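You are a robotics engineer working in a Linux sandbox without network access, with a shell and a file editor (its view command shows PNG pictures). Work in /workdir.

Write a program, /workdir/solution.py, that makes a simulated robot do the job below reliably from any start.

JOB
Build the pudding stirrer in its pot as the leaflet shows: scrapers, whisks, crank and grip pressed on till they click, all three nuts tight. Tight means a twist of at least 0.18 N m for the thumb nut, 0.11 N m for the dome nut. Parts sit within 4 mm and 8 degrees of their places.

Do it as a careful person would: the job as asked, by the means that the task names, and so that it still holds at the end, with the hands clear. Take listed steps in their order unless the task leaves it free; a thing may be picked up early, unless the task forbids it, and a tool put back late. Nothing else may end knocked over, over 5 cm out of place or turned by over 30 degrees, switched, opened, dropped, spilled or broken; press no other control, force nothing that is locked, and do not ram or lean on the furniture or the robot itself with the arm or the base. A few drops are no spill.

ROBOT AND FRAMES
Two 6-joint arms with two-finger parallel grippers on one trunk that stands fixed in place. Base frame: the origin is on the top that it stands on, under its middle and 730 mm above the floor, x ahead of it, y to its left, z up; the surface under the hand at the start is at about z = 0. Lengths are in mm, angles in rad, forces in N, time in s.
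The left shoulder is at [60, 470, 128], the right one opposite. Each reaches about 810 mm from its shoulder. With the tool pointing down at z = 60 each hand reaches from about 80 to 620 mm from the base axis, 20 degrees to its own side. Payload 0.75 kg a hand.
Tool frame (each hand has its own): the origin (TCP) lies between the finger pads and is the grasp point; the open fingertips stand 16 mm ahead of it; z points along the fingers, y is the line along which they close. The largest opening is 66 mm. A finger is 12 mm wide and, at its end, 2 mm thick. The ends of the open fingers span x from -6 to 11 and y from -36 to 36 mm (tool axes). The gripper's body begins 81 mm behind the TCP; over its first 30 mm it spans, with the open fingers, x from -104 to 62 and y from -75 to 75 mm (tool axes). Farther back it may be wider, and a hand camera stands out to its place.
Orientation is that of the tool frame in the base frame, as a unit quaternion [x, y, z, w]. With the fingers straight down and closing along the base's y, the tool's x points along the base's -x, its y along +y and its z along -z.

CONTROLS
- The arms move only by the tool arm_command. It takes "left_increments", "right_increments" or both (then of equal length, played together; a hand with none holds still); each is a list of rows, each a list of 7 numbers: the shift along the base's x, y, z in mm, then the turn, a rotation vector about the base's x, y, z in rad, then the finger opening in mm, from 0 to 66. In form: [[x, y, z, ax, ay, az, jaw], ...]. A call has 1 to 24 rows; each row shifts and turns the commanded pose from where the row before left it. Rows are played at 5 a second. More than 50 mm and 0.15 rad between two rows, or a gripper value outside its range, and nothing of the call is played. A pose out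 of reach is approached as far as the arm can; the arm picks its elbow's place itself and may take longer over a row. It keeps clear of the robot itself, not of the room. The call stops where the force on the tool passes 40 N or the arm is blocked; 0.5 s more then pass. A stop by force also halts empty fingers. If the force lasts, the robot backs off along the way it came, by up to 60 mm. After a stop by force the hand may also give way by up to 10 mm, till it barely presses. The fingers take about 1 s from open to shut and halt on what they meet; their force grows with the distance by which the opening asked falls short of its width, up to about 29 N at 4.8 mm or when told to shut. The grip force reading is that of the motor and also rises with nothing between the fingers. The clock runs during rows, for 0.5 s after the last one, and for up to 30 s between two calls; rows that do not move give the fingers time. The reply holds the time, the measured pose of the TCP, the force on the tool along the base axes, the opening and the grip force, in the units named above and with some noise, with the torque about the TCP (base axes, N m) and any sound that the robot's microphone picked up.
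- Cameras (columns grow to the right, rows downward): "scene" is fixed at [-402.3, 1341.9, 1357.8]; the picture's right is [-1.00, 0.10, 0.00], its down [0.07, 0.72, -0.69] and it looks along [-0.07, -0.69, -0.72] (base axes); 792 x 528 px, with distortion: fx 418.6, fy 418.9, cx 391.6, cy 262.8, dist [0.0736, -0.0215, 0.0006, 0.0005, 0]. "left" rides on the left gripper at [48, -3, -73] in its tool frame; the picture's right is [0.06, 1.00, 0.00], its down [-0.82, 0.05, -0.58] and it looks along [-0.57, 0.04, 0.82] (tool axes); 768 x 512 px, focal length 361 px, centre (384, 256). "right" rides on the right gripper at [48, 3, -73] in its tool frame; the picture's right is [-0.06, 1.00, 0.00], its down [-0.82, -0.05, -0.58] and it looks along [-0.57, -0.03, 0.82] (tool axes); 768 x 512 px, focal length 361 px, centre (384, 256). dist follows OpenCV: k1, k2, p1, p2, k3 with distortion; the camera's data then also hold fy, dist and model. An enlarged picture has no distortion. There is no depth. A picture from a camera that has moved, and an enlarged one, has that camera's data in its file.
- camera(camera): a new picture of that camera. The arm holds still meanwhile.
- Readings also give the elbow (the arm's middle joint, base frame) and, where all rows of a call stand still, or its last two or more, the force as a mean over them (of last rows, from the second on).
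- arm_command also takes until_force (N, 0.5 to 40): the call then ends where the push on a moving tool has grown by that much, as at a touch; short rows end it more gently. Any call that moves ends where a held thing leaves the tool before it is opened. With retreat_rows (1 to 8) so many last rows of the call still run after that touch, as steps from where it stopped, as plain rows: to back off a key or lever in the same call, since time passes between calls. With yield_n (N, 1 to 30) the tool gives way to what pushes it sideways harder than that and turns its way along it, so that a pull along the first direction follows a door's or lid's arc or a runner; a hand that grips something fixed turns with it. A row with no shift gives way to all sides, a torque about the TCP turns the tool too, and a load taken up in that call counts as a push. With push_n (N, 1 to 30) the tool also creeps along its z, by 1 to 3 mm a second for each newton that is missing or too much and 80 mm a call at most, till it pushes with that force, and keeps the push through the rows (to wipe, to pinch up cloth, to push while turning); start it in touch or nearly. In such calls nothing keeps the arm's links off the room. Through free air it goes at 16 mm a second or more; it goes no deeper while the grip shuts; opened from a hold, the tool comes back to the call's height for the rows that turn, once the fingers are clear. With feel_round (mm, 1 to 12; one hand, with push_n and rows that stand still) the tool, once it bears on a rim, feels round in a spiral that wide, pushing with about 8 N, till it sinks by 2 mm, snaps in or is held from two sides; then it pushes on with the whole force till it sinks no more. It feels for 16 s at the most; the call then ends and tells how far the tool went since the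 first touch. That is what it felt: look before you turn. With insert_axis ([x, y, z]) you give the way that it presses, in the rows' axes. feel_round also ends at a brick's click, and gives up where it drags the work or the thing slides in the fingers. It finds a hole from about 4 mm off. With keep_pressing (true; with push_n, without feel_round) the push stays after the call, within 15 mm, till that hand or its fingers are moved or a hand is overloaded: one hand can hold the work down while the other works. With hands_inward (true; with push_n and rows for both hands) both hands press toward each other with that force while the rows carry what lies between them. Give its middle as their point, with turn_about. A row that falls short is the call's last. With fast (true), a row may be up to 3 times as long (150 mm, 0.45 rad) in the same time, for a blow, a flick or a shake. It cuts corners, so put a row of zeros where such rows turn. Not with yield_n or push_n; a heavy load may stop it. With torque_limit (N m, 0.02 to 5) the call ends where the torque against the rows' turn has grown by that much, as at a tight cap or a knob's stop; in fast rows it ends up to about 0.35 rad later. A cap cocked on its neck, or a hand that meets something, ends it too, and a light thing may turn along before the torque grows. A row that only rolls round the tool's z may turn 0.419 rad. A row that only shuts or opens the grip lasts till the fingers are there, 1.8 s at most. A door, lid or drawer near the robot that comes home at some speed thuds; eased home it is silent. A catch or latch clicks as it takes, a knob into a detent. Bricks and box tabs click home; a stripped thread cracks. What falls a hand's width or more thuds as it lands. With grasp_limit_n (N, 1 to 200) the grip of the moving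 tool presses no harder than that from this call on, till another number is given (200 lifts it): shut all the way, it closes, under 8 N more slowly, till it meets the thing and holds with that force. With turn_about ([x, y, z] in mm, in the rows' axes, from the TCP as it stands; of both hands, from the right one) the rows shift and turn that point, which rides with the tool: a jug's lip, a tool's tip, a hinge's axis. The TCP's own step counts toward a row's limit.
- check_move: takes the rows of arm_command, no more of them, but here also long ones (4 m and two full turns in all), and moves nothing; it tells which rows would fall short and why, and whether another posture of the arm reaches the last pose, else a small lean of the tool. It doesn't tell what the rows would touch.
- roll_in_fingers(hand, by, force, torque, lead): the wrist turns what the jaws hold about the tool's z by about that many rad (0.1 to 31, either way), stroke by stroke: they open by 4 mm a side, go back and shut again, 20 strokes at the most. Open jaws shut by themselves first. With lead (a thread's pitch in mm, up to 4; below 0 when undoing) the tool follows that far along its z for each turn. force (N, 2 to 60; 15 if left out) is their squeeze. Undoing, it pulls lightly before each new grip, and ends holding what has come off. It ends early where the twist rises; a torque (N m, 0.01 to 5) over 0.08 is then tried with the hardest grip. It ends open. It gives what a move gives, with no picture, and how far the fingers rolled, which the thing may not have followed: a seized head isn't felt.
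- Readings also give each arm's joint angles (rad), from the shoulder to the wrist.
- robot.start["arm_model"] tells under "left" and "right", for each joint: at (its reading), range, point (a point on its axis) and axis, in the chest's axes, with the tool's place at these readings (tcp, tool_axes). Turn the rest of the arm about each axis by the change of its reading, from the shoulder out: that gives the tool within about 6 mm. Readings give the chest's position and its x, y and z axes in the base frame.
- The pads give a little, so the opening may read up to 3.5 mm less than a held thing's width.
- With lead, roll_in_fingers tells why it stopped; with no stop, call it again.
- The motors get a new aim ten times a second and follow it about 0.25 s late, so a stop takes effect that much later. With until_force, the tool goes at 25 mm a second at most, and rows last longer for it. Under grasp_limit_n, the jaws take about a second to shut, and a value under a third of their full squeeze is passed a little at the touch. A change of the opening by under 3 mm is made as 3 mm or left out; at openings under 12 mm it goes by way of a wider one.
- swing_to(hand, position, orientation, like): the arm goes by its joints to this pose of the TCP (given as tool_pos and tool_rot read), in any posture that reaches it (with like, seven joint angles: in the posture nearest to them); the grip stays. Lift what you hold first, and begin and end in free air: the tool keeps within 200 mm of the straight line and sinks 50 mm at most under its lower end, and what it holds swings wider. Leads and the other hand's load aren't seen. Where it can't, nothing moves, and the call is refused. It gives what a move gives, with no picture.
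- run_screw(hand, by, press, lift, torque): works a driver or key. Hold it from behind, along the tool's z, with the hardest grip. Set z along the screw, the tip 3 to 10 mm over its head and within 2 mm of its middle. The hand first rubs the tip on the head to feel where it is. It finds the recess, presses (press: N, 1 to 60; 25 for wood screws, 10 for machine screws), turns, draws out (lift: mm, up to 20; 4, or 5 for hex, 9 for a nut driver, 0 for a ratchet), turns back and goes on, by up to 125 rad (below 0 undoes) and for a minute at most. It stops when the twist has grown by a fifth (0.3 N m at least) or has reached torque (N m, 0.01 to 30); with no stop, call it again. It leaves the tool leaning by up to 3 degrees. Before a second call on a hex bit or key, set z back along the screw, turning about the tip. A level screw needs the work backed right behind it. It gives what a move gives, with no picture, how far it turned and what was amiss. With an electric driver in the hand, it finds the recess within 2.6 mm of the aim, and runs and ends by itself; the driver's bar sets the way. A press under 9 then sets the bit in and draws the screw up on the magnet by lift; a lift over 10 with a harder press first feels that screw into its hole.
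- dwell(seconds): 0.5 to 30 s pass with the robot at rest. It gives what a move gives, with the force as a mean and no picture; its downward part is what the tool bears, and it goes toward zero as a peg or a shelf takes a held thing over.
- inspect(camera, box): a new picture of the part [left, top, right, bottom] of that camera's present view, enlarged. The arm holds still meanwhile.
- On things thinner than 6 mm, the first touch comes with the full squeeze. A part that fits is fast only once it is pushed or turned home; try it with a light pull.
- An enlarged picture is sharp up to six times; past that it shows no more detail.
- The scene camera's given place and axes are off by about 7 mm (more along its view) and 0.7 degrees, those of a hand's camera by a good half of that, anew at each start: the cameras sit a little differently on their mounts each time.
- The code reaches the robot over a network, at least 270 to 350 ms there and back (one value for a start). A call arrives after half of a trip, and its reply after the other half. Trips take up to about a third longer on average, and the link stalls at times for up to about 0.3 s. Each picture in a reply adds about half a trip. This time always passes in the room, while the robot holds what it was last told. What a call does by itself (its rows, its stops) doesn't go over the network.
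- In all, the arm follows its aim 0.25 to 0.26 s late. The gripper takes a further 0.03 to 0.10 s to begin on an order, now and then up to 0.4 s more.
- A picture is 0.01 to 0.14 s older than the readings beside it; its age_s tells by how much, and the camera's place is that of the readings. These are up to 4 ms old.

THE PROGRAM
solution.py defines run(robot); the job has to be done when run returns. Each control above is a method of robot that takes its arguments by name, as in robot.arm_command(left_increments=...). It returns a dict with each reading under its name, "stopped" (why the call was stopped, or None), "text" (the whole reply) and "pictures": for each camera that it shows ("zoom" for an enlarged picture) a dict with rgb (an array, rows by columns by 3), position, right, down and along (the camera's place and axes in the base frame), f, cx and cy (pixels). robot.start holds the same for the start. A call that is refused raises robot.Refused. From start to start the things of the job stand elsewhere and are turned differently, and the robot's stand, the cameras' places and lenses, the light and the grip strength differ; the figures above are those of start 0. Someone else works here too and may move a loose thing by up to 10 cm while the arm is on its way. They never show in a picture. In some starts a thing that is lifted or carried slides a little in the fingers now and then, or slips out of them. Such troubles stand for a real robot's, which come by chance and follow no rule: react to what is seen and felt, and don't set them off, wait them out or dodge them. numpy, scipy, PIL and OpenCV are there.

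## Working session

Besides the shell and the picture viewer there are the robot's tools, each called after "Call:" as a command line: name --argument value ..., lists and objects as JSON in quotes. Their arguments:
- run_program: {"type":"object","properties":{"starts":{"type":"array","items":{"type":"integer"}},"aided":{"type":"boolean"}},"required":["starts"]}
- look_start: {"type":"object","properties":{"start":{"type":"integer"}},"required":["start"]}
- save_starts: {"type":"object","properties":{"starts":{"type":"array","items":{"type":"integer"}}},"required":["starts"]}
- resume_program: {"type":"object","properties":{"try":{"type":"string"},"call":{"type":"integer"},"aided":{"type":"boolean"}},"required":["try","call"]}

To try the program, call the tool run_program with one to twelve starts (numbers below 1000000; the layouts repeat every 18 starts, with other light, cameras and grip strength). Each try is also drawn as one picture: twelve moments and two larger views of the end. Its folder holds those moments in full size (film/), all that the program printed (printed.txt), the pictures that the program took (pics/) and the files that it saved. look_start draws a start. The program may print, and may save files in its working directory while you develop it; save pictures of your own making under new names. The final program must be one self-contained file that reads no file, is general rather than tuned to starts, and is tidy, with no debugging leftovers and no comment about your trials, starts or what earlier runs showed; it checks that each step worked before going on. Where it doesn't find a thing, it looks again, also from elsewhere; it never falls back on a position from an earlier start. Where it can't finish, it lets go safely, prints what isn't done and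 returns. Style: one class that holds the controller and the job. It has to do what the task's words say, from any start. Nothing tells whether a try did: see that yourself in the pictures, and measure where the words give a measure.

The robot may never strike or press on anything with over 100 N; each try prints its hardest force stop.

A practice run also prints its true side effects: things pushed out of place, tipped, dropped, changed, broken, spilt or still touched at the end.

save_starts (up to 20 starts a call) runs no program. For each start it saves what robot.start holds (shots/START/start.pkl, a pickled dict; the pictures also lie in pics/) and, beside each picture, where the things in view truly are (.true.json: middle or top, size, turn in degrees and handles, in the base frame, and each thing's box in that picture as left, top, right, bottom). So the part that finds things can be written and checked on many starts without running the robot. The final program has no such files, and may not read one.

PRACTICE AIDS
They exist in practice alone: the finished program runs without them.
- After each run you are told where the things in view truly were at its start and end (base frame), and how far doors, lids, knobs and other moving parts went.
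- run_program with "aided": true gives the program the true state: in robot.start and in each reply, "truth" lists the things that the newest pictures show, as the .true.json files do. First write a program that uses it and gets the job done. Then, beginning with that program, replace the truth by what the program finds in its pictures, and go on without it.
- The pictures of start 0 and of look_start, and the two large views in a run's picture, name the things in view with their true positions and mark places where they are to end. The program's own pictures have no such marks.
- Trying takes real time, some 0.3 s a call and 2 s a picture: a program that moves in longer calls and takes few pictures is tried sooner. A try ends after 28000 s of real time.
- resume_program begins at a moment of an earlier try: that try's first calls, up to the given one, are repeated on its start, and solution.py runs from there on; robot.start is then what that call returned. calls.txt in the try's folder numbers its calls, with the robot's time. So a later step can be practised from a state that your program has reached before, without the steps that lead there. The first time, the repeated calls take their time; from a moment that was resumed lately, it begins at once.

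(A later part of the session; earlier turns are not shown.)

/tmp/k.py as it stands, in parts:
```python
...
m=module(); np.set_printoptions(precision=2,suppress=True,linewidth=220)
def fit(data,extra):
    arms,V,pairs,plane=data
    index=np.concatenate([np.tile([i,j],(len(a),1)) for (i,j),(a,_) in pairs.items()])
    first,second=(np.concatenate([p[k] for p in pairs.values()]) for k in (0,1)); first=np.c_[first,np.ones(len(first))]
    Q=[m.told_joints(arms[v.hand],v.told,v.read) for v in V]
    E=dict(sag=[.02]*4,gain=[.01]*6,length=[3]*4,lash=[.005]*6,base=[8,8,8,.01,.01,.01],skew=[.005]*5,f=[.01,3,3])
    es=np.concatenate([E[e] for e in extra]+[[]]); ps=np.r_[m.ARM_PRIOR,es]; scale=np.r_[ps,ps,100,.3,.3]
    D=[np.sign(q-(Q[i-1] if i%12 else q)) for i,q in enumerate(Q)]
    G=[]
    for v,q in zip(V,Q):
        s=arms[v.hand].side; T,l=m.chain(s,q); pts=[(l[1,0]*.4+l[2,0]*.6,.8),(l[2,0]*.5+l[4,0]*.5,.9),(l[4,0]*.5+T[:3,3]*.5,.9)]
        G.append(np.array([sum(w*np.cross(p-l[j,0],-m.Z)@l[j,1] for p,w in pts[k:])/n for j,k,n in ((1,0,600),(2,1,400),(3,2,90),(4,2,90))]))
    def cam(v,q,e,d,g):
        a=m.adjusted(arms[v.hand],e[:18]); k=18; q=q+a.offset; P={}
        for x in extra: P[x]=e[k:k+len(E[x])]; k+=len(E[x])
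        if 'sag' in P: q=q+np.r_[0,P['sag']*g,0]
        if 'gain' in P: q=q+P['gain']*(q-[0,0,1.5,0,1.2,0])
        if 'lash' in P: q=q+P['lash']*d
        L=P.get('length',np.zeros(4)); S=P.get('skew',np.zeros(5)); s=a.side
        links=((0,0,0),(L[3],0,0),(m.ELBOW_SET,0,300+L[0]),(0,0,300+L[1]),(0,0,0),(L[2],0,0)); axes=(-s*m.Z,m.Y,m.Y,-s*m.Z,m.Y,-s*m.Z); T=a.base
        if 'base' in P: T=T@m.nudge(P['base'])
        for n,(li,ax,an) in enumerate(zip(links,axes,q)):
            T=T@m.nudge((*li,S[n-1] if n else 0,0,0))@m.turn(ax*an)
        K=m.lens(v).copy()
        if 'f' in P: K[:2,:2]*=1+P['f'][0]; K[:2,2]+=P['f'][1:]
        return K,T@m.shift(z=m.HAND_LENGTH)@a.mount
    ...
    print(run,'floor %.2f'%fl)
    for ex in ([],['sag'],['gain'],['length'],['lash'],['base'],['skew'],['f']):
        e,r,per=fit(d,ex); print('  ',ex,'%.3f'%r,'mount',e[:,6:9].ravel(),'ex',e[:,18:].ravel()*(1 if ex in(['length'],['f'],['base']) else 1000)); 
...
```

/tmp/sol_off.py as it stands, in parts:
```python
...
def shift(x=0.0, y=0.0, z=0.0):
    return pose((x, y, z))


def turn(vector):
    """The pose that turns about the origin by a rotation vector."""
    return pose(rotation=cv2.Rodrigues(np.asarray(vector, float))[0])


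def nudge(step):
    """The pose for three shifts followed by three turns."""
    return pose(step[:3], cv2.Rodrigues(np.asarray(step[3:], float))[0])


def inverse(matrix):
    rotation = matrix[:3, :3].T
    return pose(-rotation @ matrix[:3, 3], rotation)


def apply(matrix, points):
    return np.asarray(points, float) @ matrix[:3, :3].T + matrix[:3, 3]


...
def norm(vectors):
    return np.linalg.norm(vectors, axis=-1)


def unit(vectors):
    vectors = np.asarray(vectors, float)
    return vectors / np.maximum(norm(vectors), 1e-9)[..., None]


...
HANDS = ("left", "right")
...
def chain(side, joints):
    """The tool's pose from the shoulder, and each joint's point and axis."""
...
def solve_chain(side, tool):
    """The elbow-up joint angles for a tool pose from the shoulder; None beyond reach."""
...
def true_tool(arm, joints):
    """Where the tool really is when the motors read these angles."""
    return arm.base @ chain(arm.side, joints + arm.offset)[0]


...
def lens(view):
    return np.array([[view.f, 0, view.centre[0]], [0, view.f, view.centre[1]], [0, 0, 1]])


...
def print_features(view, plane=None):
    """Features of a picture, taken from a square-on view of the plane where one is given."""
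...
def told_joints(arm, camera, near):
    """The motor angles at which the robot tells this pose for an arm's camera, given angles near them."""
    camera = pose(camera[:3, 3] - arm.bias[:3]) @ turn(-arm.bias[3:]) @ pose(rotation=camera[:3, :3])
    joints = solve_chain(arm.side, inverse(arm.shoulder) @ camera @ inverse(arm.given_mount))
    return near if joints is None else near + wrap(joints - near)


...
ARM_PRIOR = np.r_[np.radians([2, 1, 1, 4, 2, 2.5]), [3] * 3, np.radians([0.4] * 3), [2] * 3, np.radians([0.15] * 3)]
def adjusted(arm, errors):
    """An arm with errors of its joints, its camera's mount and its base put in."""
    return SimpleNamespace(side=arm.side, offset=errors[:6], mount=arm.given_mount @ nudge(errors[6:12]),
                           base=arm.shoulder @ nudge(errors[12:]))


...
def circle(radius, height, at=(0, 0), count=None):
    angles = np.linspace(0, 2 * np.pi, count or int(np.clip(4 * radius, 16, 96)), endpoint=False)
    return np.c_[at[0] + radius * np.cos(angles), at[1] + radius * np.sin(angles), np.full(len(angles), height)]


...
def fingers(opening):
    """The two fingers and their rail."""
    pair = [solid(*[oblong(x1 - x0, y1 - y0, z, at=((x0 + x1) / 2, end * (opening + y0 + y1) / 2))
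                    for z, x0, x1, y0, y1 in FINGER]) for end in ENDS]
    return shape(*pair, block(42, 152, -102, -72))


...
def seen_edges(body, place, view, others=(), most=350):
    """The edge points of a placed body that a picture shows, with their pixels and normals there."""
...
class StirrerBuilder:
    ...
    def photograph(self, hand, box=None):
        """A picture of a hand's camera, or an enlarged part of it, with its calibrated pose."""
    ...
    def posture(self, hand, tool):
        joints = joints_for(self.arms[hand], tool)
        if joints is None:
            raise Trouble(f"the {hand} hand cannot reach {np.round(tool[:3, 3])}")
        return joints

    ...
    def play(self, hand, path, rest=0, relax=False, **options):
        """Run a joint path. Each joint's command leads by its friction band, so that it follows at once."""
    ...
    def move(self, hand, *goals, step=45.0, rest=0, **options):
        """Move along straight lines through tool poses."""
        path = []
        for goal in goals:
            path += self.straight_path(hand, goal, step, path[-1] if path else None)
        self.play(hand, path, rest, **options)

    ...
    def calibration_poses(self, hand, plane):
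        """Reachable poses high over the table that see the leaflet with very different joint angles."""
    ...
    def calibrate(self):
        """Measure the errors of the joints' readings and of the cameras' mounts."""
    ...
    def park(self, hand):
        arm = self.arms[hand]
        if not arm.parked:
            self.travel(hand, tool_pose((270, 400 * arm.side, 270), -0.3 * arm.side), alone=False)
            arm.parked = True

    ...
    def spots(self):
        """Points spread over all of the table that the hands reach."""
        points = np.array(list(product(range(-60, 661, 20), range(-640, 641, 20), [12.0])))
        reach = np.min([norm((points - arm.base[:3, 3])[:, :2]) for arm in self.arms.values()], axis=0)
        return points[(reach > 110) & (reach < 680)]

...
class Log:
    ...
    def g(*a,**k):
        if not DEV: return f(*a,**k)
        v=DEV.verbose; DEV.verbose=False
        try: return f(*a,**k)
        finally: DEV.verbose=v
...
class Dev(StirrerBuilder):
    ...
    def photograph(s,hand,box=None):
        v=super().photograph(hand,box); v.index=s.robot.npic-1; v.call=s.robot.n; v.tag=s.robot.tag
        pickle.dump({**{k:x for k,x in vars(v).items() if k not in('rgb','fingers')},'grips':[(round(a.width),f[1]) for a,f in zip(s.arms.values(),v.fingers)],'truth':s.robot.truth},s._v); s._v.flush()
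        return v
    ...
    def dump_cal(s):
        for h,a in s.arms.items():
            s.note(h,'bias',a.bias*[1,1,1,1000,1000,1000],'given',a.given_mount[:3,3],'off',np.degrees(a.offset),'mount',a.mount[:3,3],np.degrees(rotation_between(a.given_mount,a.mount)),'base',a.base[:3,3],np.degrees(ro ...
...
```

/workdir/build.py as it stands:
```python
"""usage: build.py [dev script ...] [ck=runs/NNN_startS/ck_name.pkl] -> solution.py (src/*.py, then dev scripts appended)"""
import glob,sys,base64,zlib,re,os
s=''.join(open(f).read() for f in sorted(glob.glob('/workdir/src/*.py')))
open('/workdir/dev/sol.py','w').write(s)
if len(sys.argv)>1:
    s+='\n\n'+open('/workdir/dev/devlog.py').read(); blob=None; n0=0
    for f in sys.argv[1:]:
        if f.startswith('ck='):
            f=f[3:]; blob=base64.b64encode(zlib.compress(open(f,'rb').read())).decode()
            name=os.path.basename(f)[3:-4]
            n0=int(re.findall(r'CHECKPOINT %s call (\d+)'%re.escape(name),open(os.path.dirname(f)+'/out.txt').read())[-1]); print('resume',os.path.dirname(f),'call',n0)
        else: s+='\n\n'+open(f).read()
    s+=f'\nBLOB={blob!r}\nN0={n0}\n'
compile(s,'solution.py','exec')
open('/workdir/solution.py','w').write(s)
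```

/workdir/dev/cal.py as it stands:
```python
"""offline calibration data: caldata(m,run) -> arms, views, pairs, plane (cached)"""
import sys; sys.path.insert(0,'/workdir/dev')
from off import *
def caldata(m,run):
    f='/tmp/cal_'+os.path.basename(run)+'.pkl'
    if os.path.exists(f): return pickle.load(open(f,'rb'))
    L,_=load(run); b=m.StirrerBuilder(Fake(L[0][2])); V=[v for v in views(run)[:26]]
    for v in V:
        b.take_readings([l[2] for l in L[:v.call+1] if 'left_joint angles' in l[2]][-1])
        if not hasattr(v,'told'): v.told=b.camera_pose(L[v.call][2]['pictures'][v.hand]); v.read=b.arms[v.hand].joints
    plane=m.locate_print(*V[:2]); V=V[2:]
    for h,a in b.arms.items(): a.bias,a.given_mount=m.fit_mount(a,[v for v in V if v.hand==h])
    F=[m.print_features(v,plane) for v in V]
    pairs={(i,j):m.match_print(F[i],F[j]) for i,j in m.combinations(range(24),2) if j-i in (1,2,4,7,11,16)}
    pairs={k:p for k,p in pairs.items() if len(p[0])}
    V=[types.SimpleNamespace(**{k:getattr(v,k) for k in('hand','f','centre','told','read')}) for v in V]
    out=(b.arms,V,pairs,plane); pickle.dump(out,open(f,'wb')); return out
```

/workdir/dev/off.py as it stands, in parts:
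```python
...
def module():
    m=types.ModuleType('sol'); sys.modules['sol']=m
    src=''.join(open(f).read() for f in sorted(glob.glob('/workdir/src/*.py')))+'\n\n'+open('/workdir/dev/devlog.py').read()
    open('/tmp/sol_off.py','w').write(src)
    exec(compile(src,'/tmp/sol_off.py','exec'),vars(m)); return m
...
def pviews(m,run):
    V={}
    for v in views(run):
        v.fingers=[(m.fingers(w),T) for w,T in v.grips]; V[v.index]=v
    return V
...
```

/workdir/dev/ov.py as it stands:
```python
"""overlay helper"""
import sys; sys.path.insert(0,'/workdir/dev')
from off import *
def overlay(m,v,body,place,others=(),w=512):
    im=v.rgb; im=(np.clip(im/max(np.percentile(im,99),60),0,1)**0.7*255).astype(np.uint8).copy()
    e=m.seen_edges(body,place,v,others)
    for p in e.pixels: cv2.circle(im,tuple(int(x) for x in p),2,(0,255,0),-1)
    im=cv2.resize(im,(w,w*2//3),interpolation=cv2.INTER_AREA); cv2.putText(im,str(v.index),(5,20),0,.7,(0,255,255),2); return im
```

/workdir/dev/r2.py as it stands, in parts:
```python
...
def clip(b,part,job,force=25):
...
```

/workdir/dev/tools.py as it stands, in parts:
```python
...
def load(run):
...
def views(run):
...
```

```bash
cd /workdir && python3 - <<'EOF'
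s=open('/tmp/k.py').read()
s=s.replace("E=dict(sag","E=dict(play=[.01]*4,sin=[.01]*12,sin2=[.005]*12,roll=[.01],sag")
s=s.replace("for j,k,n in ((1,0,600),(2,1,400),(3,2,90),(4,2,90))]))","for j,k,n in ((1,0,600),(2,1,400),(3,2,90),(4,2,90))]+[np.cross(-T[:3,0],-m.Z)@l[5,1]]))")
s=s.replace("q=q+np.r_[0,P['sag']*g,0]","q=q+np.r_[0,P['sag']*g[:4],0]\n        if 'roll' in P: q=q+np.r_[0,0,0,0,0,P['roll']*g[4]]\n        if 'play' in P: q=q+np.r_[0,P['play'][0]*np.tanh(g[0]*20),0,P['play'][1]*np.tanh(g[2]*20),P['play'][2]*np.tanh(g[3]*20),P['play'][3]*np.tanh(g[4]*20)]\n        if 'sin' in P: q=q+P['sin'][:6]*np.sin(q)+P['sin'][6:]*np.cos(q)\n        if 'sin2' in P: q=q+P['sin2'][:6]*np.sin(2*q)+P['sin2'][6:]*np.cos(2*q)")
s=s.replace("for ex in ([],['sag'],['gain'],['length'],['lash'],['base'],['skew'],['f']):","for ex in (['play'],['sag','roll'],['sin'],['play','lash'],['play','skew'],['skew','length'],['skew','lash']):")
open('/tmp/k.py','w').write(s)
EOF
export OPENBLAS_NUM_THREADS=1; (python3 /tmp/k.py 045_start207 > /tmp/k1.txt 2>&1 &  python3 /tmp/k.py 045_start202 > /tmp/k2.txt 2>&1; wait); cat /tmp/k1.txt /tmp/k2.txt | sed 's/  */ /g'
```

```text
045_start207 floor 0.22
 ['play'] 0.424 mount [ 1.93 -1.38 8.88 2.92 -1.34 5.35] ex [14.18 1.06 0.27 -0.16 -0.31 1.21 7.71 -0.46]
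 ['sag', 'roll'] 0.540 mount [ 2.49 -2.38 11.1 2.54 -0.47 4.83] ex [ 1.22 14.9 3.95 -0.17 0.59 1.56 -6.6 1.74 -0.38 -2.21]
 ['sin'] 0.362 mount [ 2.36 -0.9 7.56 3.4 -0.3 4.86] ex [ 1.28 0.45 -7.27 0.34 1.72 -1.18 -0.83 18.34 -0.07 1.36 -1.28 -0.15 0.84 3.2 13.02 -2.4 -3.19 -0.07 -1.86 -7.55 -0.55 -1.09 -2.79 0.73]
 ['play', 'lash'] 0.361 mount [ 1.87 -1.38 8.26 3.26 -1.22 5.11] ex [16.65 0.76 0.42 -0.02 0.16 0.42 0.53 -0.24 0.19 -0.57 -0.44 1.23 7.77 -0.42 0.12 0.96 0.4 -0.05 0.04 3.57]
 ['play', 'skew'] 0.325 mount [ 2.03 -1.41 8.32 2.78 -0.79 4.14] ex [13.79 0.67 0.1 0.08 1.9 -0.15 0.59 1.14 -0.93 -0.64 -0.4 9.06 -0.2 -0.63 0.47 -0.16 -1.69 0.13]
 ['skew', 'length'] 0.478 mount [ 2.69 -1.91 8.54 2.55 0.37 3.55] ex [ 2.75 -0.08 0.32 1.93 -1.32 -340.39 1360.15 121.16 -2429.11 -0.03 -0.53 -0.8 -1.16 -0.67 -1682.96 -232.7 -243.06 -650.79]
 ['skew', 'lash'] 0.432 mount [ 2.64 -2.07 9.97 2.82 -0.44 4.39] ex [ 0.21 0.92 -0.85 1.91 -3.25 -0.27 -0.13 -0.77 -1.63 0.64 -2.62 -0.34 -0.31 -1.3 -0.61 -1.11 -0.16 0. -0.02 0.1 -0.31 0.02]
045_start202 floor 0.21
 ['play'] 0.591 mount [-0.75 -4.76 -1.66 -2.93 1.09 -0.12] ex [-0.35 0.24 0.14 0.26 2.81 -0.56 0.72 -0.45]
 ['sag', 'roll'] 0.567 mount [-0.58 -4.91 -1.57 -3.59 1.14 -1.67] ex [-0.04 -0.83 1.44 1.05 -0.05 -3.06 -7.52 -4.57 -1.12 -2.03]
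 ['sin'] 0.402 mount [-0.78 -4.81 -1.52 -2.67 2. -0.59] ex [ -0.33 -0.25 -0.9 -0.35 -0.32 -0.2 -1.65 2.45 0.16 0.23 -0.3 0.8 4.5 -0.01 -1.92 0.47 -10.23 1.39 0.1 10.95 -0.88 -5.32 -6.6 0.01]
 ['play', 'lash'] 0.502 mount [-0.88 -4.61 -1.9 -2.89 0.83 -1.38] ex [ 2.42 0.15 0.29 0.56 0.07 -0.3 -0.22 0.11 -0.26 -0.24 2.63 -1.27 0.09 -0.61 0.02 -1.2 -0.03 0.68 -0.08 1.18]
 ['play', 'skew'] 0.347 mount [-1.12 -4.67 -1.94 -2.54 1.54 -0.72] ex [ 1.5 0.19 -0.06 0.63 1.03 -0.17 1.02 -0.57 -0.07 3.32 -0.34 -0.5 -0.37 5.83 1.1 5.36 -2.61 -1.77]
 ['skew', 'length'] 0.372 mount [-0.99 -4.02 -2.04 -3.07 2.26 -2.34] ex [ 0.05 -0.04 0.86 -0.38 -0.24 -2307.78 -1859.07 4.77 316.12 7.2 0.83 5.83 -1.05 -1.54 -3971.96 -822.75 -1129.32 -1309.51]
 ['skew', 'lash'] 0.372 mount [-1.01 -4.78 -2.15 -3.14 1.49 -0.6 ] ex [ 1.5 -0.25 0.9 -0.39 -0.26 0.12 0.29 0.35 0.34 -0.02 0.05 5.39 1.12 4.58 -0.93 -3.13 0.29 0.76 1.23 1.09 -0.17 0.57]
```

```bash
cd /workdir && cat > dev/calfit.py <<'EOF'
import sys; sys.path.insert(0,'/workdir/dev')
from cal import *
m=module(); np.set_printoptions(precision=1,suppress=True,linewidth=220)
def torques(s,q):
    T,l=m.chain(s,q); up=m.turn(-s*q[0]*m.Z)@m.turn(q[1]*m.Y); fore=m.unit(l[4,0]-l[2,0])
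    pts=[(1,m.apply(up,(20.7,0,226.5)),.793),(2,l[2,0]+105.7*fore,.322),(3,l[2,0]+251.3*fore,.415),(4,l[4,0]+46.7*T[:3,2],.115),(5,m.apply(T,(-34,0,-106)),.42),(5,m.apply(T,(0,0,-55)),.172)]
    return np.array([sum(w*np.cross(p-l[j,0],-m.Z)@l[j,1] for k,p,w in pts if k>=j) for j in range(6)])*9.81/1000
def fit(data,extra,soft=(1,.15,.1,.03,.03,.01)):
    arms,V,pairs,plane=data
    index=np.concatenate([np.tile([i,j],(len(a[:25]),1)) for (i,j),(a,_) in pairs.items()])
    first,second=(np.concatenate([p[k][:25] for p in pairs.values()]) for k in (0,1)); first=np.c_[first,np.ones(len(first))]
    Q=[m.told_joints(arms[v.hand],v.told,v.read) for v in V]
    G=[torques(arms[v.hand].side,q) for v,q in zip(V,Q)]
    prev=[q if i%12==0 else Q[i-1] for i,q in enumerate(Q)]
    feat=dict(play=[np.tanh(g/soft) for g in G],sag=[g/[1,6,3,.7,.7,.14] for g in G],lash=[np.tanh((q-p)/.02) for q,p in zip(Q,prev)],gain=[q-[1,0,1.5,0,1.2,0] for q in Q],
      sin=[np.sin(q) for q in Q],cos=[np.cos(q)-1 for q in Q])
    ps=np.r_[m.ARM_PRIOR,[.008]*6*len(extra)]; scale=np.r_[ps,ps,100,.3,.3]
    F=np.array([feat[x] for x in extra]).reshape(-1,24,6)
    def misfit(g):
        e=g*scale; ee=dict(zip(m.HANDS,e[:-3].reshape(2,-1))); sheet=plane@m.nudge((0,0,*e[-3:],0)); A={h:m.adjusted(arms[h],ee[h][:18]) for h in ee}
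        maps=np.array([m.lens(v)@(m.inverse(m.true_tool(A[v.hand],q+(F[:,i]*ee[v.hand][18:].reshape(-1,6)).sum(0))@A[v.hand].mount)@sheet)[:3,[0,1,3]] for i,(v,q) in enumerate(zip(V,Q))])
        on=np.einsum('nij,nj->ni',np.linalg.inv(maps)[index[:,0]],first); seen=np.einsum('nij,nj->ni',maps[index[:,1]],on)
        return seen[:,:2]/seen[:,2:]-second
    g,w=np.zeros(len(scale)),np.full(len(first),.15)
    for tol in (8,2,.8):
        g=m.least_squares(lambda g:np.r_[(misfit(g)*w[:,None]).ravel(),g],g,method='lm',x_scale=1.,xtol=1e-3,ftol=1e-3).x
        left=m.norm(misfit(g)); w=1/np.sqrt(1+(left/tol)**2)
    return (g*scale)[:-3].reshape(2,-1),np.median(left),[np.median(left[(index==i).any(1)]) for i in range(24)]
if __name__=='__main__':
  sets=eval(sys.argv[1])
  for run in sys.argv[2:]:
    d=caldata(m,'runs/'+run); print(run)
    for ex in sets:
        e,r,per=fit(d,ex); print('  ',ex,'%.3f'%r,'mz',e[:,8],'base',e[:,13],np.degrees(e[:,15:17]).ravel().round(2).tolist(),*(e[:,18:].reshape(-1,6)*1000).round().astype(int).tolist())
EOF
export OPENBLAS_NUM_THREADS=1; S="[[],['play'],['sag'],['play','sag'],['play','sag','lash'],['sin','cos'],['play','sin','cos']]"; (python3 dev/calfit.py $S 045_start207 045_start7 > /tmp/k1.txt 2>&1 &  python3 dev/calfit.py $S 045_start202 045_start146 > /tmp/k2.txt 2>&1; wait); cat /tmp/k1.txt /tmp/k2.txt | sed 's/  */ /g; s/, /,/g'
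```

```text
045_start207
 [] 0.639 mz [9.7 4.6] base [ 0.8 -0.8] [0.38,0.14,-0.26,-0.14]
 ['play'] 0.470 mz [8.8 5. ] base [ 0.3 -0.3] [0.18,0.02,-0.06,-0.02] [0,3,-1,1,0,0] [0,1,0,1,6,0]
 ['sag'] 0.524 mz [10.3 4.8] base [-0.1 0.1] [0.15,0.2,-0.09,-0.2] [0,1,12,3,-1,0] [0,2,-9,2,0,-2]
 ['play','sag'] 0.410 mz [7.7 4.9] base [-0.2 0.2] [0.19,0.11,-0.05,-0.11] [0,4,1,0,0,-2] [0,-1,-7,-2,-1,2] [0,1,2,0,7,3] [0,1,-9,1,-1,-5]
 ['play','sag','lash'] 0.357 mz [7.8 5. ] base [ 0.7 -0.7] [0.19,0.09,-0.08,-0.09] [0,4,-2,1,0,1] [0,-1,3,-2,-2,-2] [0,0,1,0,0,-1] [0,1,3,-1,22,3] [0,-1,-11,3,0,-5] [0,1,0,0,0,-1]
 ['sin','cos'] 0.366 mz [7.6 4.8] base [-0.2 0.2] [0.18,0.15,-0.02,-0.15] [1,1,-7,0,2,-1] [-1,18,0,1,-1,0] [1,3,13,-2,-3,0] [-2,-7,-1,-1,-3,1]
 ['play','sin','cos'] 0.317 mz [9. 4.7] base [ 0.5 -0.5] [0.12,-0.02,-0.04,0.02] [0,3,-1,0,1,0] [1,-1,-3,-1,5,0] [3,3,0,-1,2,1] [0,-1,-2,3,14,0] [0,3,14,2,-4,-1] [-2,-7,0,0,-3,0]
045_start7
 [] 0.414 mz [-2.3 -2.1] base [-1.9 1.9] [0.21,0.0,-0.25,-0.0]
 ['play'] 0.343 mz [-2.5 -2.2] base [-2.1 2.1] [0.14,0.01,-0.17,-0.01] [0,1,-1,1,0,0] [0,-1,0,0,11,0]
 ['sag'] 0.335 mz [-1.7 -1.5] base [-1.7 1.7] [0.11,-0.01,-0.17,0.01] [0,1,8,3,0,1] [0,1,2,1,0,0]
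 ['play','sag'] 0.293 mz [-2. -1.7] base [-1.9 1.9] [0.09,-0.03,-0.15,0.03] [0,1,-2,0,0,-1] [0,1,2,1,1,2] [0,-1,0,0,16,3] [0,1,4,-1,-1,-6]
 ['play','sag','lash'] 0.241 mz [-1.7 -1.4] base [-1.3 1.3] [0.14,-0.1,-0.24,0.1] [0,1,-2,0,-1,-1] [0,-1,1,2,1,2] [0,0,0,0,0,-1] [0,-1,1,1,-6,2] [0,1,2,-4,0,-4] [0,0,0,0,0,-1]
 ['sin','cos'] 0.274 mz [-2.5 -2.1] base [-1.9 1.9] [0.09,0.06,-0.16,-0.06] [0,1,-1,-1,0,0] [0,7,0,1,0,-1] [2,2,-5,-1,-1,3] [0,6,0,1,0,2]
 ['play','sin','cos'] 0.255 mz [-2.1 -2.5] base [-2. 2.] [0.11,0.07,-0.18,-0.07] [0,0,-1,1,0,-1] [1,1,-1,0,0,0] [0,4,-1,-1,0,0] [0,-1,2,0,2,0] [2,1,-5,-1,0,3] [0,9,1,2,0,2]
045_start202
 [] 0.596 mz [-1.8 -0.8] base [ 3.7 -3.7] [-0.29,0.53,0.35,-0.53]
 ['play'] 0.607 mz [-1.6 0.1] base [ 3.5 -3.5] [-0.27,0.49,0.33,-0.49] [0,0,0,0,0,0] [0,2,-1,1,1,0]
 ['sag'] 0.556 mz [-1.6 -1.4] base [ 4.3 -4.3] [-0.27,0.38,0.24,-0.38] [0,0,0,1,1,0] [0,-3,-7,-4,0,-1]
 ['play','sag'] 0.528 mz [-1.3 0.2] base [ 4.5 -4.5] [-0.31,0.51,0.35,-0.51] [0,1,-1,0,0,0] [0,0,1,2,1,0] [0,3,1,-1,2,2] [0,-3,-9,3,0,-5]
 ['play','sag','lash'] 0.466 mz [-1.1 0.2] base [ 4.6 -4.6] [-0.38,0.5,0.4,-0.5] [0,1,-1,0,0,1] [0,0,4,2,0,-1] [0,0,0,0,0,0] [0,1,-3,-1,1,5] [0,1,8,5,1,-7] [0,-1,0,1,0,-4]
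 ['sin','cos'] 0.402 mz [-1.6 -0.6] base [ 3.8 -3.8] [-0.25,0.4,0.31,-0.41] [0,0,-1,0,0,0] [-2,3,0,0,0,1] [4,0,-2,1,-10,1] [0,10,-1,-5,-7,0]
 ['play','sin','cos'] 0.298 mz [-1.7 0.4] base [ 3.3 -3.3] [-0.35,0.51,0.42,-0.51] [0,0,0,0,-1,0] [-1,-1,-2,0,1,0] [-1,5,0,1,0,1] [0,4,-1,0,2,3] [6,-1,4,-4,-11,2] [-3,3,1,-4,-9,2]
045_start146
 [] 0.404 mz [-3.8 2.2] base [ 0.7 -0.7] [0.07,-0.05,-0.1,0.05]
 ['play'] 0.365 mz [-3.4 2.2] base [ 0.2 -0.2] [0.03,-0.09,-0.07,0.08] [0,0,0,0,0,0] [0,2,-1,0,0,0]
 ['sag'] 0.360 mz [-4.2 2.3] base [ 0.4 -0.4] [0.12,-0.02,-0.16,0.02] [0,-1,-2,-1,-1,-1] [0,2,3,0,-3,1]
 ['play','sag'] 0.288 mz [-4. 2.6] base [ 0.9 -0.9] [0.12,0.04,-0.09,-0.04] [0,0,0,0,-1,-1] [0,-1,-3,-2,0,0] [0,1,-2,0,1,-1] [0,1,4,3,-3,2]
 ['play','sag','lash'] 0.265 mz [-4.4 2.9] base [ 0.6 -0.6] [0.07,0.11,-0.01,-0.11] [0,0,0,0,-1,-2] [0,-1,-2,-2,0,3] [0,0,0,0,0,1] [0,1,-1,0,1,-1] [0,1,0,4,-3,2] [0,0,0,0,0,0]
 ['sin','cos'] 0.324 mz [-3.7 1.9] base [-0.1 0.1] [-0.01,-0.07,-0.09,0.07] [2,1,0,-1,-1,1] [0,1,-1,-1,-1,0] [1,0,-3,0,-5,-1] [1,8,2,-1,-1,0]
 ['play','sin','cos'] 0.288 mz [-3.9 1.8] base [ 0.6 -0.5] [0.04,0.04,-0.09,-0.04] [0,0,0,0,-1,-1] [3,2,0,0,1,2] [-1,0,-2,0,-1,0] [0,2,-1,-1,1,0] [2,0,1,-2,-8,0] [1,-2,0,0,-4,0]
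```

```bash
cd /workdir && cat > dev/t26.py <<'EOF'
def run(robot):
    b=Dev(robot); b.verbose=False
    plane=b.calibrate(); b.dump_cal(); pickle.dump((plane,{h:vars(a) for h,a in b.arms.items()}),open('cal.pkl','wb'))
    for hand in HANDS:
        b.robot.tag=hand; T=[t for _ in range(6) for t in b.calibration_poses(hand,plane)]
        for t in T:
            b.move(hand,t,rest=2); b.photograph(hand)
        for t in (T[4],T[17]):
            q=b.posture(hand,t); b.move(hand,t)
            for j in range(6):
                for s in (1,-1):
                    b.play(hand,[q+np.eye(6)[j]*s*0.08*k for k in (1,1,0.5,0)],2); b.photograph(hand)
        b.park(hand)
EOF
python3 build.py dev/t26.py
```

```text
(no output)
```

Call:
run_program --starts '[207,202]' --aided true

```text
start 207: the program ran to its end; ended at 991 s after 475 calls; force stops 0; side effects: none; picture: runs/046_start207/film.png
truly, at the start (base frame, mm): stirring pot middle [404.0, 7.0, 52.0], turned -90.0 degrees; stirrer paddle middle [435.0, 290.0, 71.0], turned -45.0 degrees; half lid middle [420.0, -274.0, 22.0], turned 0.0 degrees; half lid middle [507.0, -418.0, 22.0], turned -150.0 degrees; wooden bridge middle [365.0, -190.0, 24.0], turned 0.0 degrees; shaft bush middle [167.0, -397.0, 11.0], turned 96.0 degrees; pot scraper middle [232.0, 476.0, 7.0], turned 12.0 degrees; whisk cage middle [330.0, 310.0, 41.0], turned -90.0 degrees; thumb nut middle [330.0, 230.0, 17.0], turned -90.0 degrees; pot scraper middle [248.0, 273.0, 17.0], turned 80.0 degrees; whisk cage middle [190.0, 422.0, 17.0], turned 142.0 degrees; thumb nut middle [192.0, 246.0, 7.0], turned 66.0 degrees; stirrer crank middle [295.0, -288.0, 27.0], turned -90.0 degrees; dome nut middle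 [244.0, -416.0, 20.0], turned 102.0 degrees; wooden grip middle [249.0, -245.0, 23.0], turned -27.0 degrees; paddle board middle [365.0, 310.0, 5.0], turned -90.0 degrees
truly, at the end (base frame, mm): stirring pot middle [404.0, 7.0, 52.0], turned -90.0 degrees; stirrer paddle middle [435.0, 290.0, 71.0], turned -45.0 degrees; half lid middle [420.0, -274.0, 22.0], turned 0.0 degrees; half lid middle [507.0, -418.0, 22.0], turned -150.0 degrees; wooden bridge middle [365.0, -190.0, 24.0], turned 0.0 degrees; shaft bush middle [167.0, -397.0, 11.0], turned 96.0 degrees; pot scraper middle [232.0, 476.0, 7.0], turned 12.0 degrees; whisk cage middle [330.0, 310.0, 41.0], turned -90.0 degrees; thumb nut middle [330.0, 230.0, 17.0], turned -90.0 degrees; pot scraper middle [248.0, 273.0, 17.0], turned 80.0 degrees; whisk cage middle [190.0, 422.0, 17.0], turned 142.0 degrees; thumb nut middle [192.0, 246.0, 7.0], turned 66.0 degrees; stirrer crank middle [295.0, -288.0, 27.0], turned -90.0 degrees; dome nut middle [244.0, -416.0, 20.0], turned 102.0 degrees; wooden grip middle [249.0, -245.0, 23.0], turned -27.0 degrees; paddle board middle [365.0, 310.0, 5.0], turned -90.0 degrees

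start 202: the program ran to its end; ended at 988 s after 467 calls; force stops 0; side effects: none; picture: runs/046_start202/film.png
truly, at the start (base frame, mm): stirring pot middle [365.0, 15.0, 52.0], turned -90.0 degrees; stirrer paddle middle [435.0, 290.0, 71.0], turned -45.0 degrees; half lid middle [418.0, -277.0, 22.0], turned 1.0 degrees; half lid middle [409.0, -420.0, 22.0], turned -36.0 degrees; wooden bridge middle [363.0, -194.0, 24.0], turned 1.0 degrees; pot scraper middle [257.0, 437.0, 17.0], turned -4.0 degrees; whisk cage middle [290.0, 349.0, 27.0], turned 33.0 degrees; thumb nut middle [330.0, 230.0, 17.0], turned -90.0 degrees; pot scraper middle [210.0, 171.0, 14.0], turned 178.0 degrees; whisk cage middle [314.0, 475.0, 17.0], turned 62.0 degrees; thumb nut middle [151.0, 200.0, 7.0], turned -124.0 degrees; stirrer crank middle [294.0, -292.0, 27.0], turned -89.0 degrees; dome nut middle [173.0, -413.0, 10.0], turned -164.0 degrees; wooden grip middle [115.0, -254.0, 12.0], turned -160.0 degrees; paddle board middle [365.0, 310.0, 5.0], turned -90.0 degrees; bridge board middle [364.0, -294.0, 9.0], turned -89.0 degrees
truly, at the end (base frame, mm): stirring pot middle [365.0, 15.0, 52.0], turned -90.0 degrees; stirrer paddle middle [435.0, 290.0, 71.0], turned -45.0 degrees; half lid middle [418.0, -277.0, 22.0], turned 1.0 degrees; half lid middle [409.0, -420.0, 22.0], turned -36.0 degrees; wooden bridge middle [363.0, -194.0, 24.0], turned 1.0 degrees; shaft bush middle [283.0, -473.0, 11.0], turned 106.0 degrees; pot scraper middle [257.0, 437.0, 17.0], turned -4.0 degrees; whisk cage middle [290.0, 349.0, 27.0], turned 33.0 degrees; thumb nut middle [330.0, 230.0, 17.0], turned -90.0 degrees; pot scraper middle [210.0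, 171.0, 14.0], turned 178.0 degrees; whisk cage middle [314.0, 475.0, 17.0], turned 62.0 degrees; thumb nut middle [151.0, 200.0, 7.0], turned -124.0 degrees; stirrer crank middle [294.0, -292.0, 27.0], turned -89.0 degrees; dome nut middle [173.0, -413.0, 10.0], turned -164.0 degrees; wooden grip middle [115.0, -254.0, 12.0], turned -160.0 degrees; paddle board middle [365.0, 310.0, 5.0], turned -90.0 degrees
```

```bash
cd /workdir && cat > dev/ba.py <<'EOF'
"""free camera poses against the leaflet for a t26 run -> /tmp/ba_<run>.pkl"""
import sys; sys.path.insert(0,'/workdir/dev')
from off import *
from scipy.sparse import lil_matrix,coo_matrix
from scipy.sparse.linalg import spsolve
import scipy.sparse as sp
m=module(); run=sys.argv[1]; V=views(run)[2:]; plane,A=pickle.load(open(run+'/cal.pkl','rb')); A={h:types.SimpleNamespace(**a) for h,a in A.items()}
F=[];Q=[]
for v in V:
    q=m.told_joints(A[v.hand],v.told,v.read); Q.append(q); v.pose=m.true_tool(A[v.hand],q)@A[v.hand].mount; F.append(m.print_features(v,plane))
# reference: features of the view with most of them; others matched by descriptor + closeness on the sheet
k=int(np.argmax([len(f.spots) for f in F])); R=F[k]; obs=[]
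for i,f in enumerate(F):
    if len(f.spots)<30: continue
    mt=cv2.BFMatcher().knnMatch(f.descriptors,R.descriptors,k=2); p=np.array([(a.queryIdx,a.trainIdx) for a,b in mt if a.distance<.7*b.distance]).reshape(-1,2)
    if len(p)<30: continue
    ok=cv2.findHomography(f.spots[p[:,0]],R.spots[p[:,1]],cv2.RANSAC,1.2)[1].ravel()>0
    if ok.sum()>=30: obs+=[(i,b,*f.pixels[a]) for a,b in p[ok]]
obs=np.array(obs); vi=obs[:,0].astype(int); u,pi=np.unique(obs[:,1].astype(int),return_inverse=True); px=obs[:,2:]
P=R.spots[u]*.7-(280,210); T=np.array([m.inverse(plane)@v.pose for v in V]); T0=T.copy(); n=len(V); f=V[0].f; c=V[0].centre
for it in range(12):
    X=np.einsum('nji,nj->ni',T[vi,:3,:3],np.c_[P[pi],np.zeros(len(pi))]-T[vi,:3,3]); r=f*X[:,:2]/X[:,2:]+c-px
    D=np.zeros((len(X),2,3)); D[:,0,0]=D[:,1,1]=f/X[:,2]; D[:,:,2]=-f*X[:,:2]/X[:,2:]**2
    S=np.cross(X[:,None,:],np.eye(3)[None]).transpose(0,2,1)
    Jc=np.concatenate([-D,D@S],2); Jp=D@T[vi,:2,:3].transpose(0,2,1); w=1/np.sqrt(1+(m.norm(r)/(4 if it<3 else .4))**2)/.25
    rows=np.arange(2*len(X)).reshape(-1,2,1); cols=np.concatenate([6*vi[:,None]+np.arange(6),6*n+2*pi[:,None]+np.arange(2)],1)[:,None,:]
    Jv=np.concatenate([Jc,Jp],2)*w[:,None,None]; J=coo_matrix((Jv.ravel(),(np.broadcast_to(rows,Jv.shape).ravel(),np.broadcast_to(cols,Jv.shape).ravel()))).tocsr(); J.resize(2*len(X),6*n+2*len(P))
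    d=spsolve((J.T@J+sp.diags(np.r_[np.tile([.02]*3+[100]*3,n),[.02]*2*len(P)])).tocsc(),-J.T@(r*w[:,None]).ravel())
    T=np.array([t@m.nudge(x) for t,x in zip(T,d[:6*n].reshape(-1,6))]); P+=d[6*n:].reshape(-1,2)
print(run,len(set(vi)),'of',n,'obs',len(vi),'med',np.median(m.norm(r)))
out=[dict(hand=v.hand,q=Q[i],read=v.read,told=v.told,T=T[i],H=np.einsum('nij,nik->jk',Jv[vi==i,:,:6],Jv[vi==i,:,:6]),n=int((vi==i).sum()),index=v.index,call=v.call) for i,v in enumerate(V)]
pickle.dump((out,plane,A),open('/tmp/ba_'+os.path.basename(run)+'.pkl','wb'))
EOF
export OPENBLAS_NUM_THREADS=1; (python3 dev/ba.py runs/046_start207 & python3 dev/ba.py runs/046_start202; wait)
cat > /tmp/h.py <<'EOF'
import sys; sys.path.insert(0,'/workdir/dev')
from off import *
m=module(); np.set_printoptions(precision=1,suppress=True,linewidth=220)
for run in ('046_start207','046_start202'):
    O,plane,A=pickle.load(open(f'/tmp/ba_{run}.pkl','rb'))
    for h in m.HANDS:
        o=[x for x in O if x['hand']==h][-24:]; a=A[h]
        # hysteresis: true joints (by IK) minus told joints, for the two approach directions
        d=np.array([m.solve_chain(a.side,m.inverse(a.base)@plane@x['T']@m.inverse(a.mount))-x['q']-a.offset for x in o])*1000
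        for k in (0,12): print(run,h,np.round(o[k]['q'],2).tolist(),o[k]['n'],'lash',np.array([d[k+2*j,j]-d[k+2*j+1,j] for j in range(6)]),'sd',d[k:k+12].std(0),'told-read',np.array([(o[k+2*j]['q']-o[k+2*j]['read']-o[k+2*j+1]['q']+o[k+2*j+1]['read'])[j]*1000 for j in range(6)]))
EOF
python3 /tmp/h.py
```

```text
runs/046_start207 216 of 216 obs 44512 med 0.1478703187295104
runs/046_start202 216 of 216 obs 43956 med 0.15505419731162406
046_start207 left [-0.08, -0.57, 2.26, 1.18, 1.29, -0.08] 224 lash [ 0.7  1.2 -4.4 -1.6 -9.9  5.3] sd [3.  2.3 2.4 1.8 2.7 1.8] told-read [ 1.3 -1.3 -0.8 -0.7  3.  -0.8]
046_start207 left [0.59, -0.68, 2.04, 0.45, 1.12, 0.59] 221 lash [-6.3  2.3 -1.8 -6.4 -1.1  4.5] sd [3.1 2.  2.  3.1 2.2 3.1] told-read [-0.8 -1.8 -0.9 -0.4 -0.5 -0.7]
046_start207 right [1.07, 0.05, 1.83, -1.29, 0.63, 0.19] 190 lash [-0.7  0.4  0.  -0.6  0.3 -1.4] sd [0.6 0.5 0.8 2.5 0.9 2.8] told-read [ 0.9  0.6 -1.1  0.1 -1.4  1.8]
046_start207 right [0.31, 0.31, 1.36, 1.15, 1.5, 0.27] 198 lash [ 0.1 -3.2  0.6 -1.7 -1.2 -0.9] sd [0.4 1.2 1.7 0.8 0.6 1. ] told-read [-0.7 -0.7  0.5 -0.6  0.4  1. ]
046_start202 left [1.68, -0.51, 2.04, -1.24, 1.55, -0.11] 174 lash [ 1.1 -5.9  6.8  2.3  3.2 -6.4] sd [3.2 3.5 2.1 0.9 2.8 2.6] told-read [ 0.1 -0.5 -0.8 -1.  -1.1  0. ]
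046_start202 left [1.42, -0.66, 2.39, -1.22, 1.17, 0.37] 183 lash [ 0.6 -3.7  2.8 12.  -1.7 -9.8] sd [2.  5.1 1.5 4.5 2.8 5.8] told-read [-0.2 -1.1 -0.5 -0.4 -0.6 -0.9]
046_start202 right [0.78, 0.31, 0.94, 0.22, 1.51, 0.7] 154 lash [-0.4  4.3  6.5  3.  -2.  -0.9] sd [1.  1.9 3.1 0.9 1.5 1.1] told-read [-0.6  0.5 -1.4 -0.1 -1.   0.1]
046_start202 right [1.58, -0.48, 2.12, -1.04, 1.55, 0.57] 185 lash [-9.4  2.   4.1 -3.   2.3  4. ] sd [4.6 1.7 2.7 1.4 2.9 3.1] told-read [ 0.5  0.3  1.2 -0.2 -0.8  0.4]
```

```bash
cd /workdir && cat > dev/ident.py <<'EOF'
import sys; sys.path.insert(0,'/workdir/dev')
from calfit import m,torques,np,pickle
from off import *
np.set_printoptions(precision=1,suppress=True,linewidth=240)
def data(run,h):
    O,plane,A=pickle.load(open(f'/tmp/ba_{run}.pkl','rb')); o=[x for x in O if x['hand']==h]; a=A[h]; L,_=load('runs/'+run)
    for x in o:
        x['U']=np.linalg.cholesky(x['H']).T/np.sqrt(x['n'])*.25; x['g']=torques(a.side,x['q'])
    for x,p in zip(o,[o[0]]+o): x['d']=np.tanh((x['q']-p['q'])/.02)
    for k in (-24,-12):
        for j in range(12): o[k+j]['d']=o[k+j-1]['d'].copy(); o[k+j]['d'][j//2]=-1 if j%2==0 else 1
    return o,plane,a
FE=dict(play=lambda x:np.tanh(x['g']/(1,.1,.1,.02,.02,.01)),sag=lambda x:x['g']/[1,6,3,.7,.7,.14],lash=lambda x:x['d'],gain=lambda x:x['q']-[1,0,1.5,0,1.2,0],sin=lambda x:np.sin(x['q']),cos=lambda x:np.cos(x['q'])-1,sin2=lambda x:np.sin(2*x['q']),cos2=lambda x:np.cos(2*x['q']))
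def fit(o,plane,a,ex):
    fe=[e for e in ex if e in FE]; F=np.array([[FE[e](x) for e in fe] for x in o]).reshape(len(o),-1,6); nf=6*len(fe)
    scale=np.r_[m.ARM_PRIOR[:12],[30]*3,[.05]*3,.03,[.02]*nf,[.02]*5*('skew' in ex),[4]*9*('len' in ex)]
    def cam(x,f,e):
        q=x['q']+e[:6]+(f*e[19:19+nf].reshape(-1,6)).sum(0); k=19+nf; S=np.zeros(5); Ln=np.zeros(9); s=a.side
        if 'skew' in ex: S=e[k:k+5]; k+=5
        if 'len' in ex: Ln=e[k:]
        links=((0,0,0),(Ln[0],Ln[1],0),(m.ELBOW_SET,0,300+Ln[2]),(Ln[3],Ln[4],300+Ln[5]),(Ln[6],0,0),(Ln[7],Ln[8],0)); T=a.shoulder@m.nudge(e[12:18])
        for n,(li,ax,an) in enumerate(zip(links,(-s*m.Z,m.Y,m.Y,-s*m.Z,m.Y,-s*m.Z),q)):
            T=T@(m.nudge((*li,S[n-1],0,0))@m.turn(ax*an) if n and 'skew' in ex else m.nudge((*li,*ax*an)))
        return T@m.shift(z=m.HAND_LENGTH)@a.given_mount@m.nudge(e[6:12])
    def res(g):
        e=g*scale; out=[]
        for x,f in zip(o,F):
            T=x['T'].copy(); T[:3,3]*=1+e[18]; D=m.inverse(plane@T)@cam(x,f,e); R=D[:3,:3]
            out.append(np.r_[D[:3,3],(R[2,1]-R[1,2])/2,(R[0,2]-R[2,0])/2,(R[1,0]-R[0,1])/2])
        return np.array(out)
    U=np.array([x['U'] for x in o]); g=np.zeros(len(scale)); g[:6]=a.offset/scale[:6]; w=np.ones(len(o))
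    for _ in range(3):
        g=m.least_squares(lambda g:np.r_[(np.einsum('nij,nj->ni',U,res(g))*w[:,None]*8).ravel(),g],g,method='lm',x_scale=1.,xtol=1e-3,ftol=1e-3).x
        r=m.norm(np.einsum('nij,nj->ni',U,res(g))); w=1/np.sqrt(1+(r/.4)**2)
    return g*scale,r,res(g)
if __name__=='__main__':
    for h in m.HANDS:
        d=data(sys.argv[1],h)
        for ex in eval(sys.argv[2]):
            e,r,_=fit(*d,ex); print(h,ex,'%.2f %.2f'%(np.median(r),np.percentile(r,90)),'mz %.1f'%e[8],' '.join('%.0f'%(x*(1000 if abs(x)<.05 else 1)) for x in e[19:]),flush=True)
EOF
export OPENBLAS_NUM_THREADS=1; S="[[],['play'],['sag'],['lash'],['skew'],['len'],['sin','cos'],['sin','cos','sin2','cos2'],['play','sag','lash'],['skew','len']]"; (python3 dev/ident.py 046_start207 $S > /tmp/k1.txt 2>&1 &  python3 dev/ident.py 046_start202 $S > /tmp/k2.txt 2>&1; wait); cat /tmp/k1.txt /tmp/k2.txt
```

```text
left [] 0.29 0.70 mz 8.4 
left ['play'] 0.28 0.72 mz 8.3 0 2 -3 0 -0 -0
left ['sag'] 0.29 0.66 mz 8.2 0 1 -1 1 -1 -0
left ['lash'] 0.29 0.65 mz 8.3 -0 -0 -0 0 -0 0
left ['skew'] 0.25 0.50 mz 8.1 2 0 0 1 -0
left ['len'] 0.30 0.52 mz 7.2 -1 -28 -5 1 -27 -4 -8 -0 -0
left ['sin', 'cos'] 0.23 0.43 mz 8.2 3 3 -1 -1 -0 -1 1 7 -2 0 -0 -0
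left ['sin', 'cos', 'sin2', 'cos2'] 0.19 0.35 mz 8.0 2 8 -11 -3 -9 1 -6 46 -3 3 -1 1 1 -3 1 2 0 -1 1 -12 -3 -1 -3 0
left ['play', 'sag', 'lash'] 0.27 0.59 mz 8.1 0 2 -2 -0 0 -1 0 0 -1 1 -1 1 -0 -0 -0 0 -0 1
left ['skew', 'len'] 0.24 0.46 mz 6.8 1 0 -1 2 0 -1 0 -4 0 0 -3 0 -0 1
right [] 0.26 0.72 mz 4.4 
right ['play'] 0.25 0.72 mz 4.4 0 2 -1 0 -0 0
right ['sag'] 0.23 0.61 mz 4.2 0 0 -3 0 -1 -0
right ['lash'] 0.26 0.68 mz 4.4 -0 0 0 -0 0 -0
right ['skew'] 0.22 0.48 mz 4.5 -1 -0 -1 -1 -1
right ['len'] 0.21 0.56 mz 3.7 0 -0 -4 1 -0 -3 -0 -0 0
right ['sin', 'cos'] 0.22 0.55 mz 4.5 2 3 -1 -1 0 -0 -1 6 -1 1 -0 0
right ['sin', 'cos', 'sin2', 'cos2'] 0.19 0.47 mz 4.5 -4 9 8 -2 2 1 -9 16 -1 0 2 0 3 -3 -1 1 -1 -1 0 -3 3 1 -0 1
right ['play', 'sag', 'lash'] 0.24 0.69 mz 4.3 0 2 2 0 0 -0 0 0 -3 0 -1 -0 -0 0 0 0 -0 0
right ['skew', 'len'] 0.19 0.46 mz 3.7 -1 -0 -0 -1 -2 -0 -0 -3 0 -0 -3 -0 -0 -1
left [] 0.15 0.30 mz -1.9 
left ['play'] 0.14 0.29 mz -2.0 0 1 -1 0 -0 -0
left ['sag'] 0.14 0.33 mz -1.9 0 0 0 0 -0 -0
left ['lash'] 0.14 0.31 mz -1.9 -0 0 -0 -0 -0 -0
left ['skew'] 0.14 0.30 mz -2.0 0 0 0 0 0
left ['len'] 0.14 0.29 mz -2.6 -0 13 -3 0 13 -3 -0 -15 -0
left ['sin', 'cos'] 0.14 0.27 mz -2.0 1 1 -0 -0 0 -0 -1 4 -1 0 -0 0
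left ['sin', 'cos', 'sin2', 'cos2'] 0.13 0.25 mz -2.0 3 2 -3 -1 -4 0 1 18 -0 2 -3 1 -1 -1 -0 1 1 -1 0 -4 -1 -1 -1 -0
left ['play', 'sag', 'lash'] 0.13 0.30 mz -2.0 0 1 -1 0 -0 -0 0 0 0 0 -0 -0 0 -0 -0 -0 -0 -0
left ['skew', 'len'] 0.13 0.27 mz -2.7 0 0 -0 1 0 -0 0 -3 0 0 -3 -46 -0 0
right [] 0.30 0.95 mz -1.4 
right ['play'] 0.31 0.82 mz -1.4 0 2 -2 0 -0 -0
right ['sag'] 0.30 0.82 mz -1.8 0 -2 0 -2 -2 -0
right ['lash'] 0.30 0.92 mz -1.4 -0 -0 0 0 0 0
right ['skew'] 0.26 0.76 mz -0.9 0 1 2 -2 1
right ['len'] 0.25 0.82 mz -1.7 -8 1 -2 0 1 -1 -0 0 -0
right ['sin', 'cos'] 0.28 0.71 mz -1.5 5 4 -0 0 -1 0 -1 6 -5 -1 -2 -0
right ['sin', 'cos', 'sin2', 'cos2'] 0.28 0.65 mz -1.7 -4 9 -18 0 -12 1 -13 29 -3 5 -16 -0 5 -3 -0 0 6 -0 2 -6 -5 -2 1 -0
right ['play', 'sag', 'lash'] 0.30 0.71 mz -1.8 0 2 -4 0 -0 -1 0 -2 -1 -2 -2 1 -0 -0 0 0 0 0
right ['skew', 'len'] 0.23 0.52 mz -1.8 1 0 1 -2 -1 -0 1 -2 0 1 -1 -0 -0 -1
```

```bash
cd /workdir && cat > /tmp/f.py <<'EOF'
import sys; sys.path.insert(0,'/workdir/dev')
from ov import *
m=module(); run='runs/046_start207'; V=pviews(m,run); ims=[]
for h,ids in (('left',range(2,14)),('right',range(14,26))):
    v=V[max(i for i in V if V[i].hand==h)]; S=np.array([V[i].rgb for i in ids]); im=np.percentile(S,80,axis=0)
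    im=(np.clip(im/np.percentile(im,99),0,1)**.6*255).astype(np.uint8); im=cv2.resize(im,None,fx=2,fy=2,interpolation=cv2.INTER_CUBIC)
    v.fingers=[]; e=m.seen_edges(m.fingers(66),v.tool,v,most=2000)
    for p in e.pixels: cv2.circle(im,tuple(int(x*2+1) for x in p),1,(0,255,0),-1)
    ims.append(im[400:1024])
Image.fromarray(np.vstack(ims)).save('pics/m1.png')
EOF
python3 /tmp/f.py
```

```text
(no output)
```

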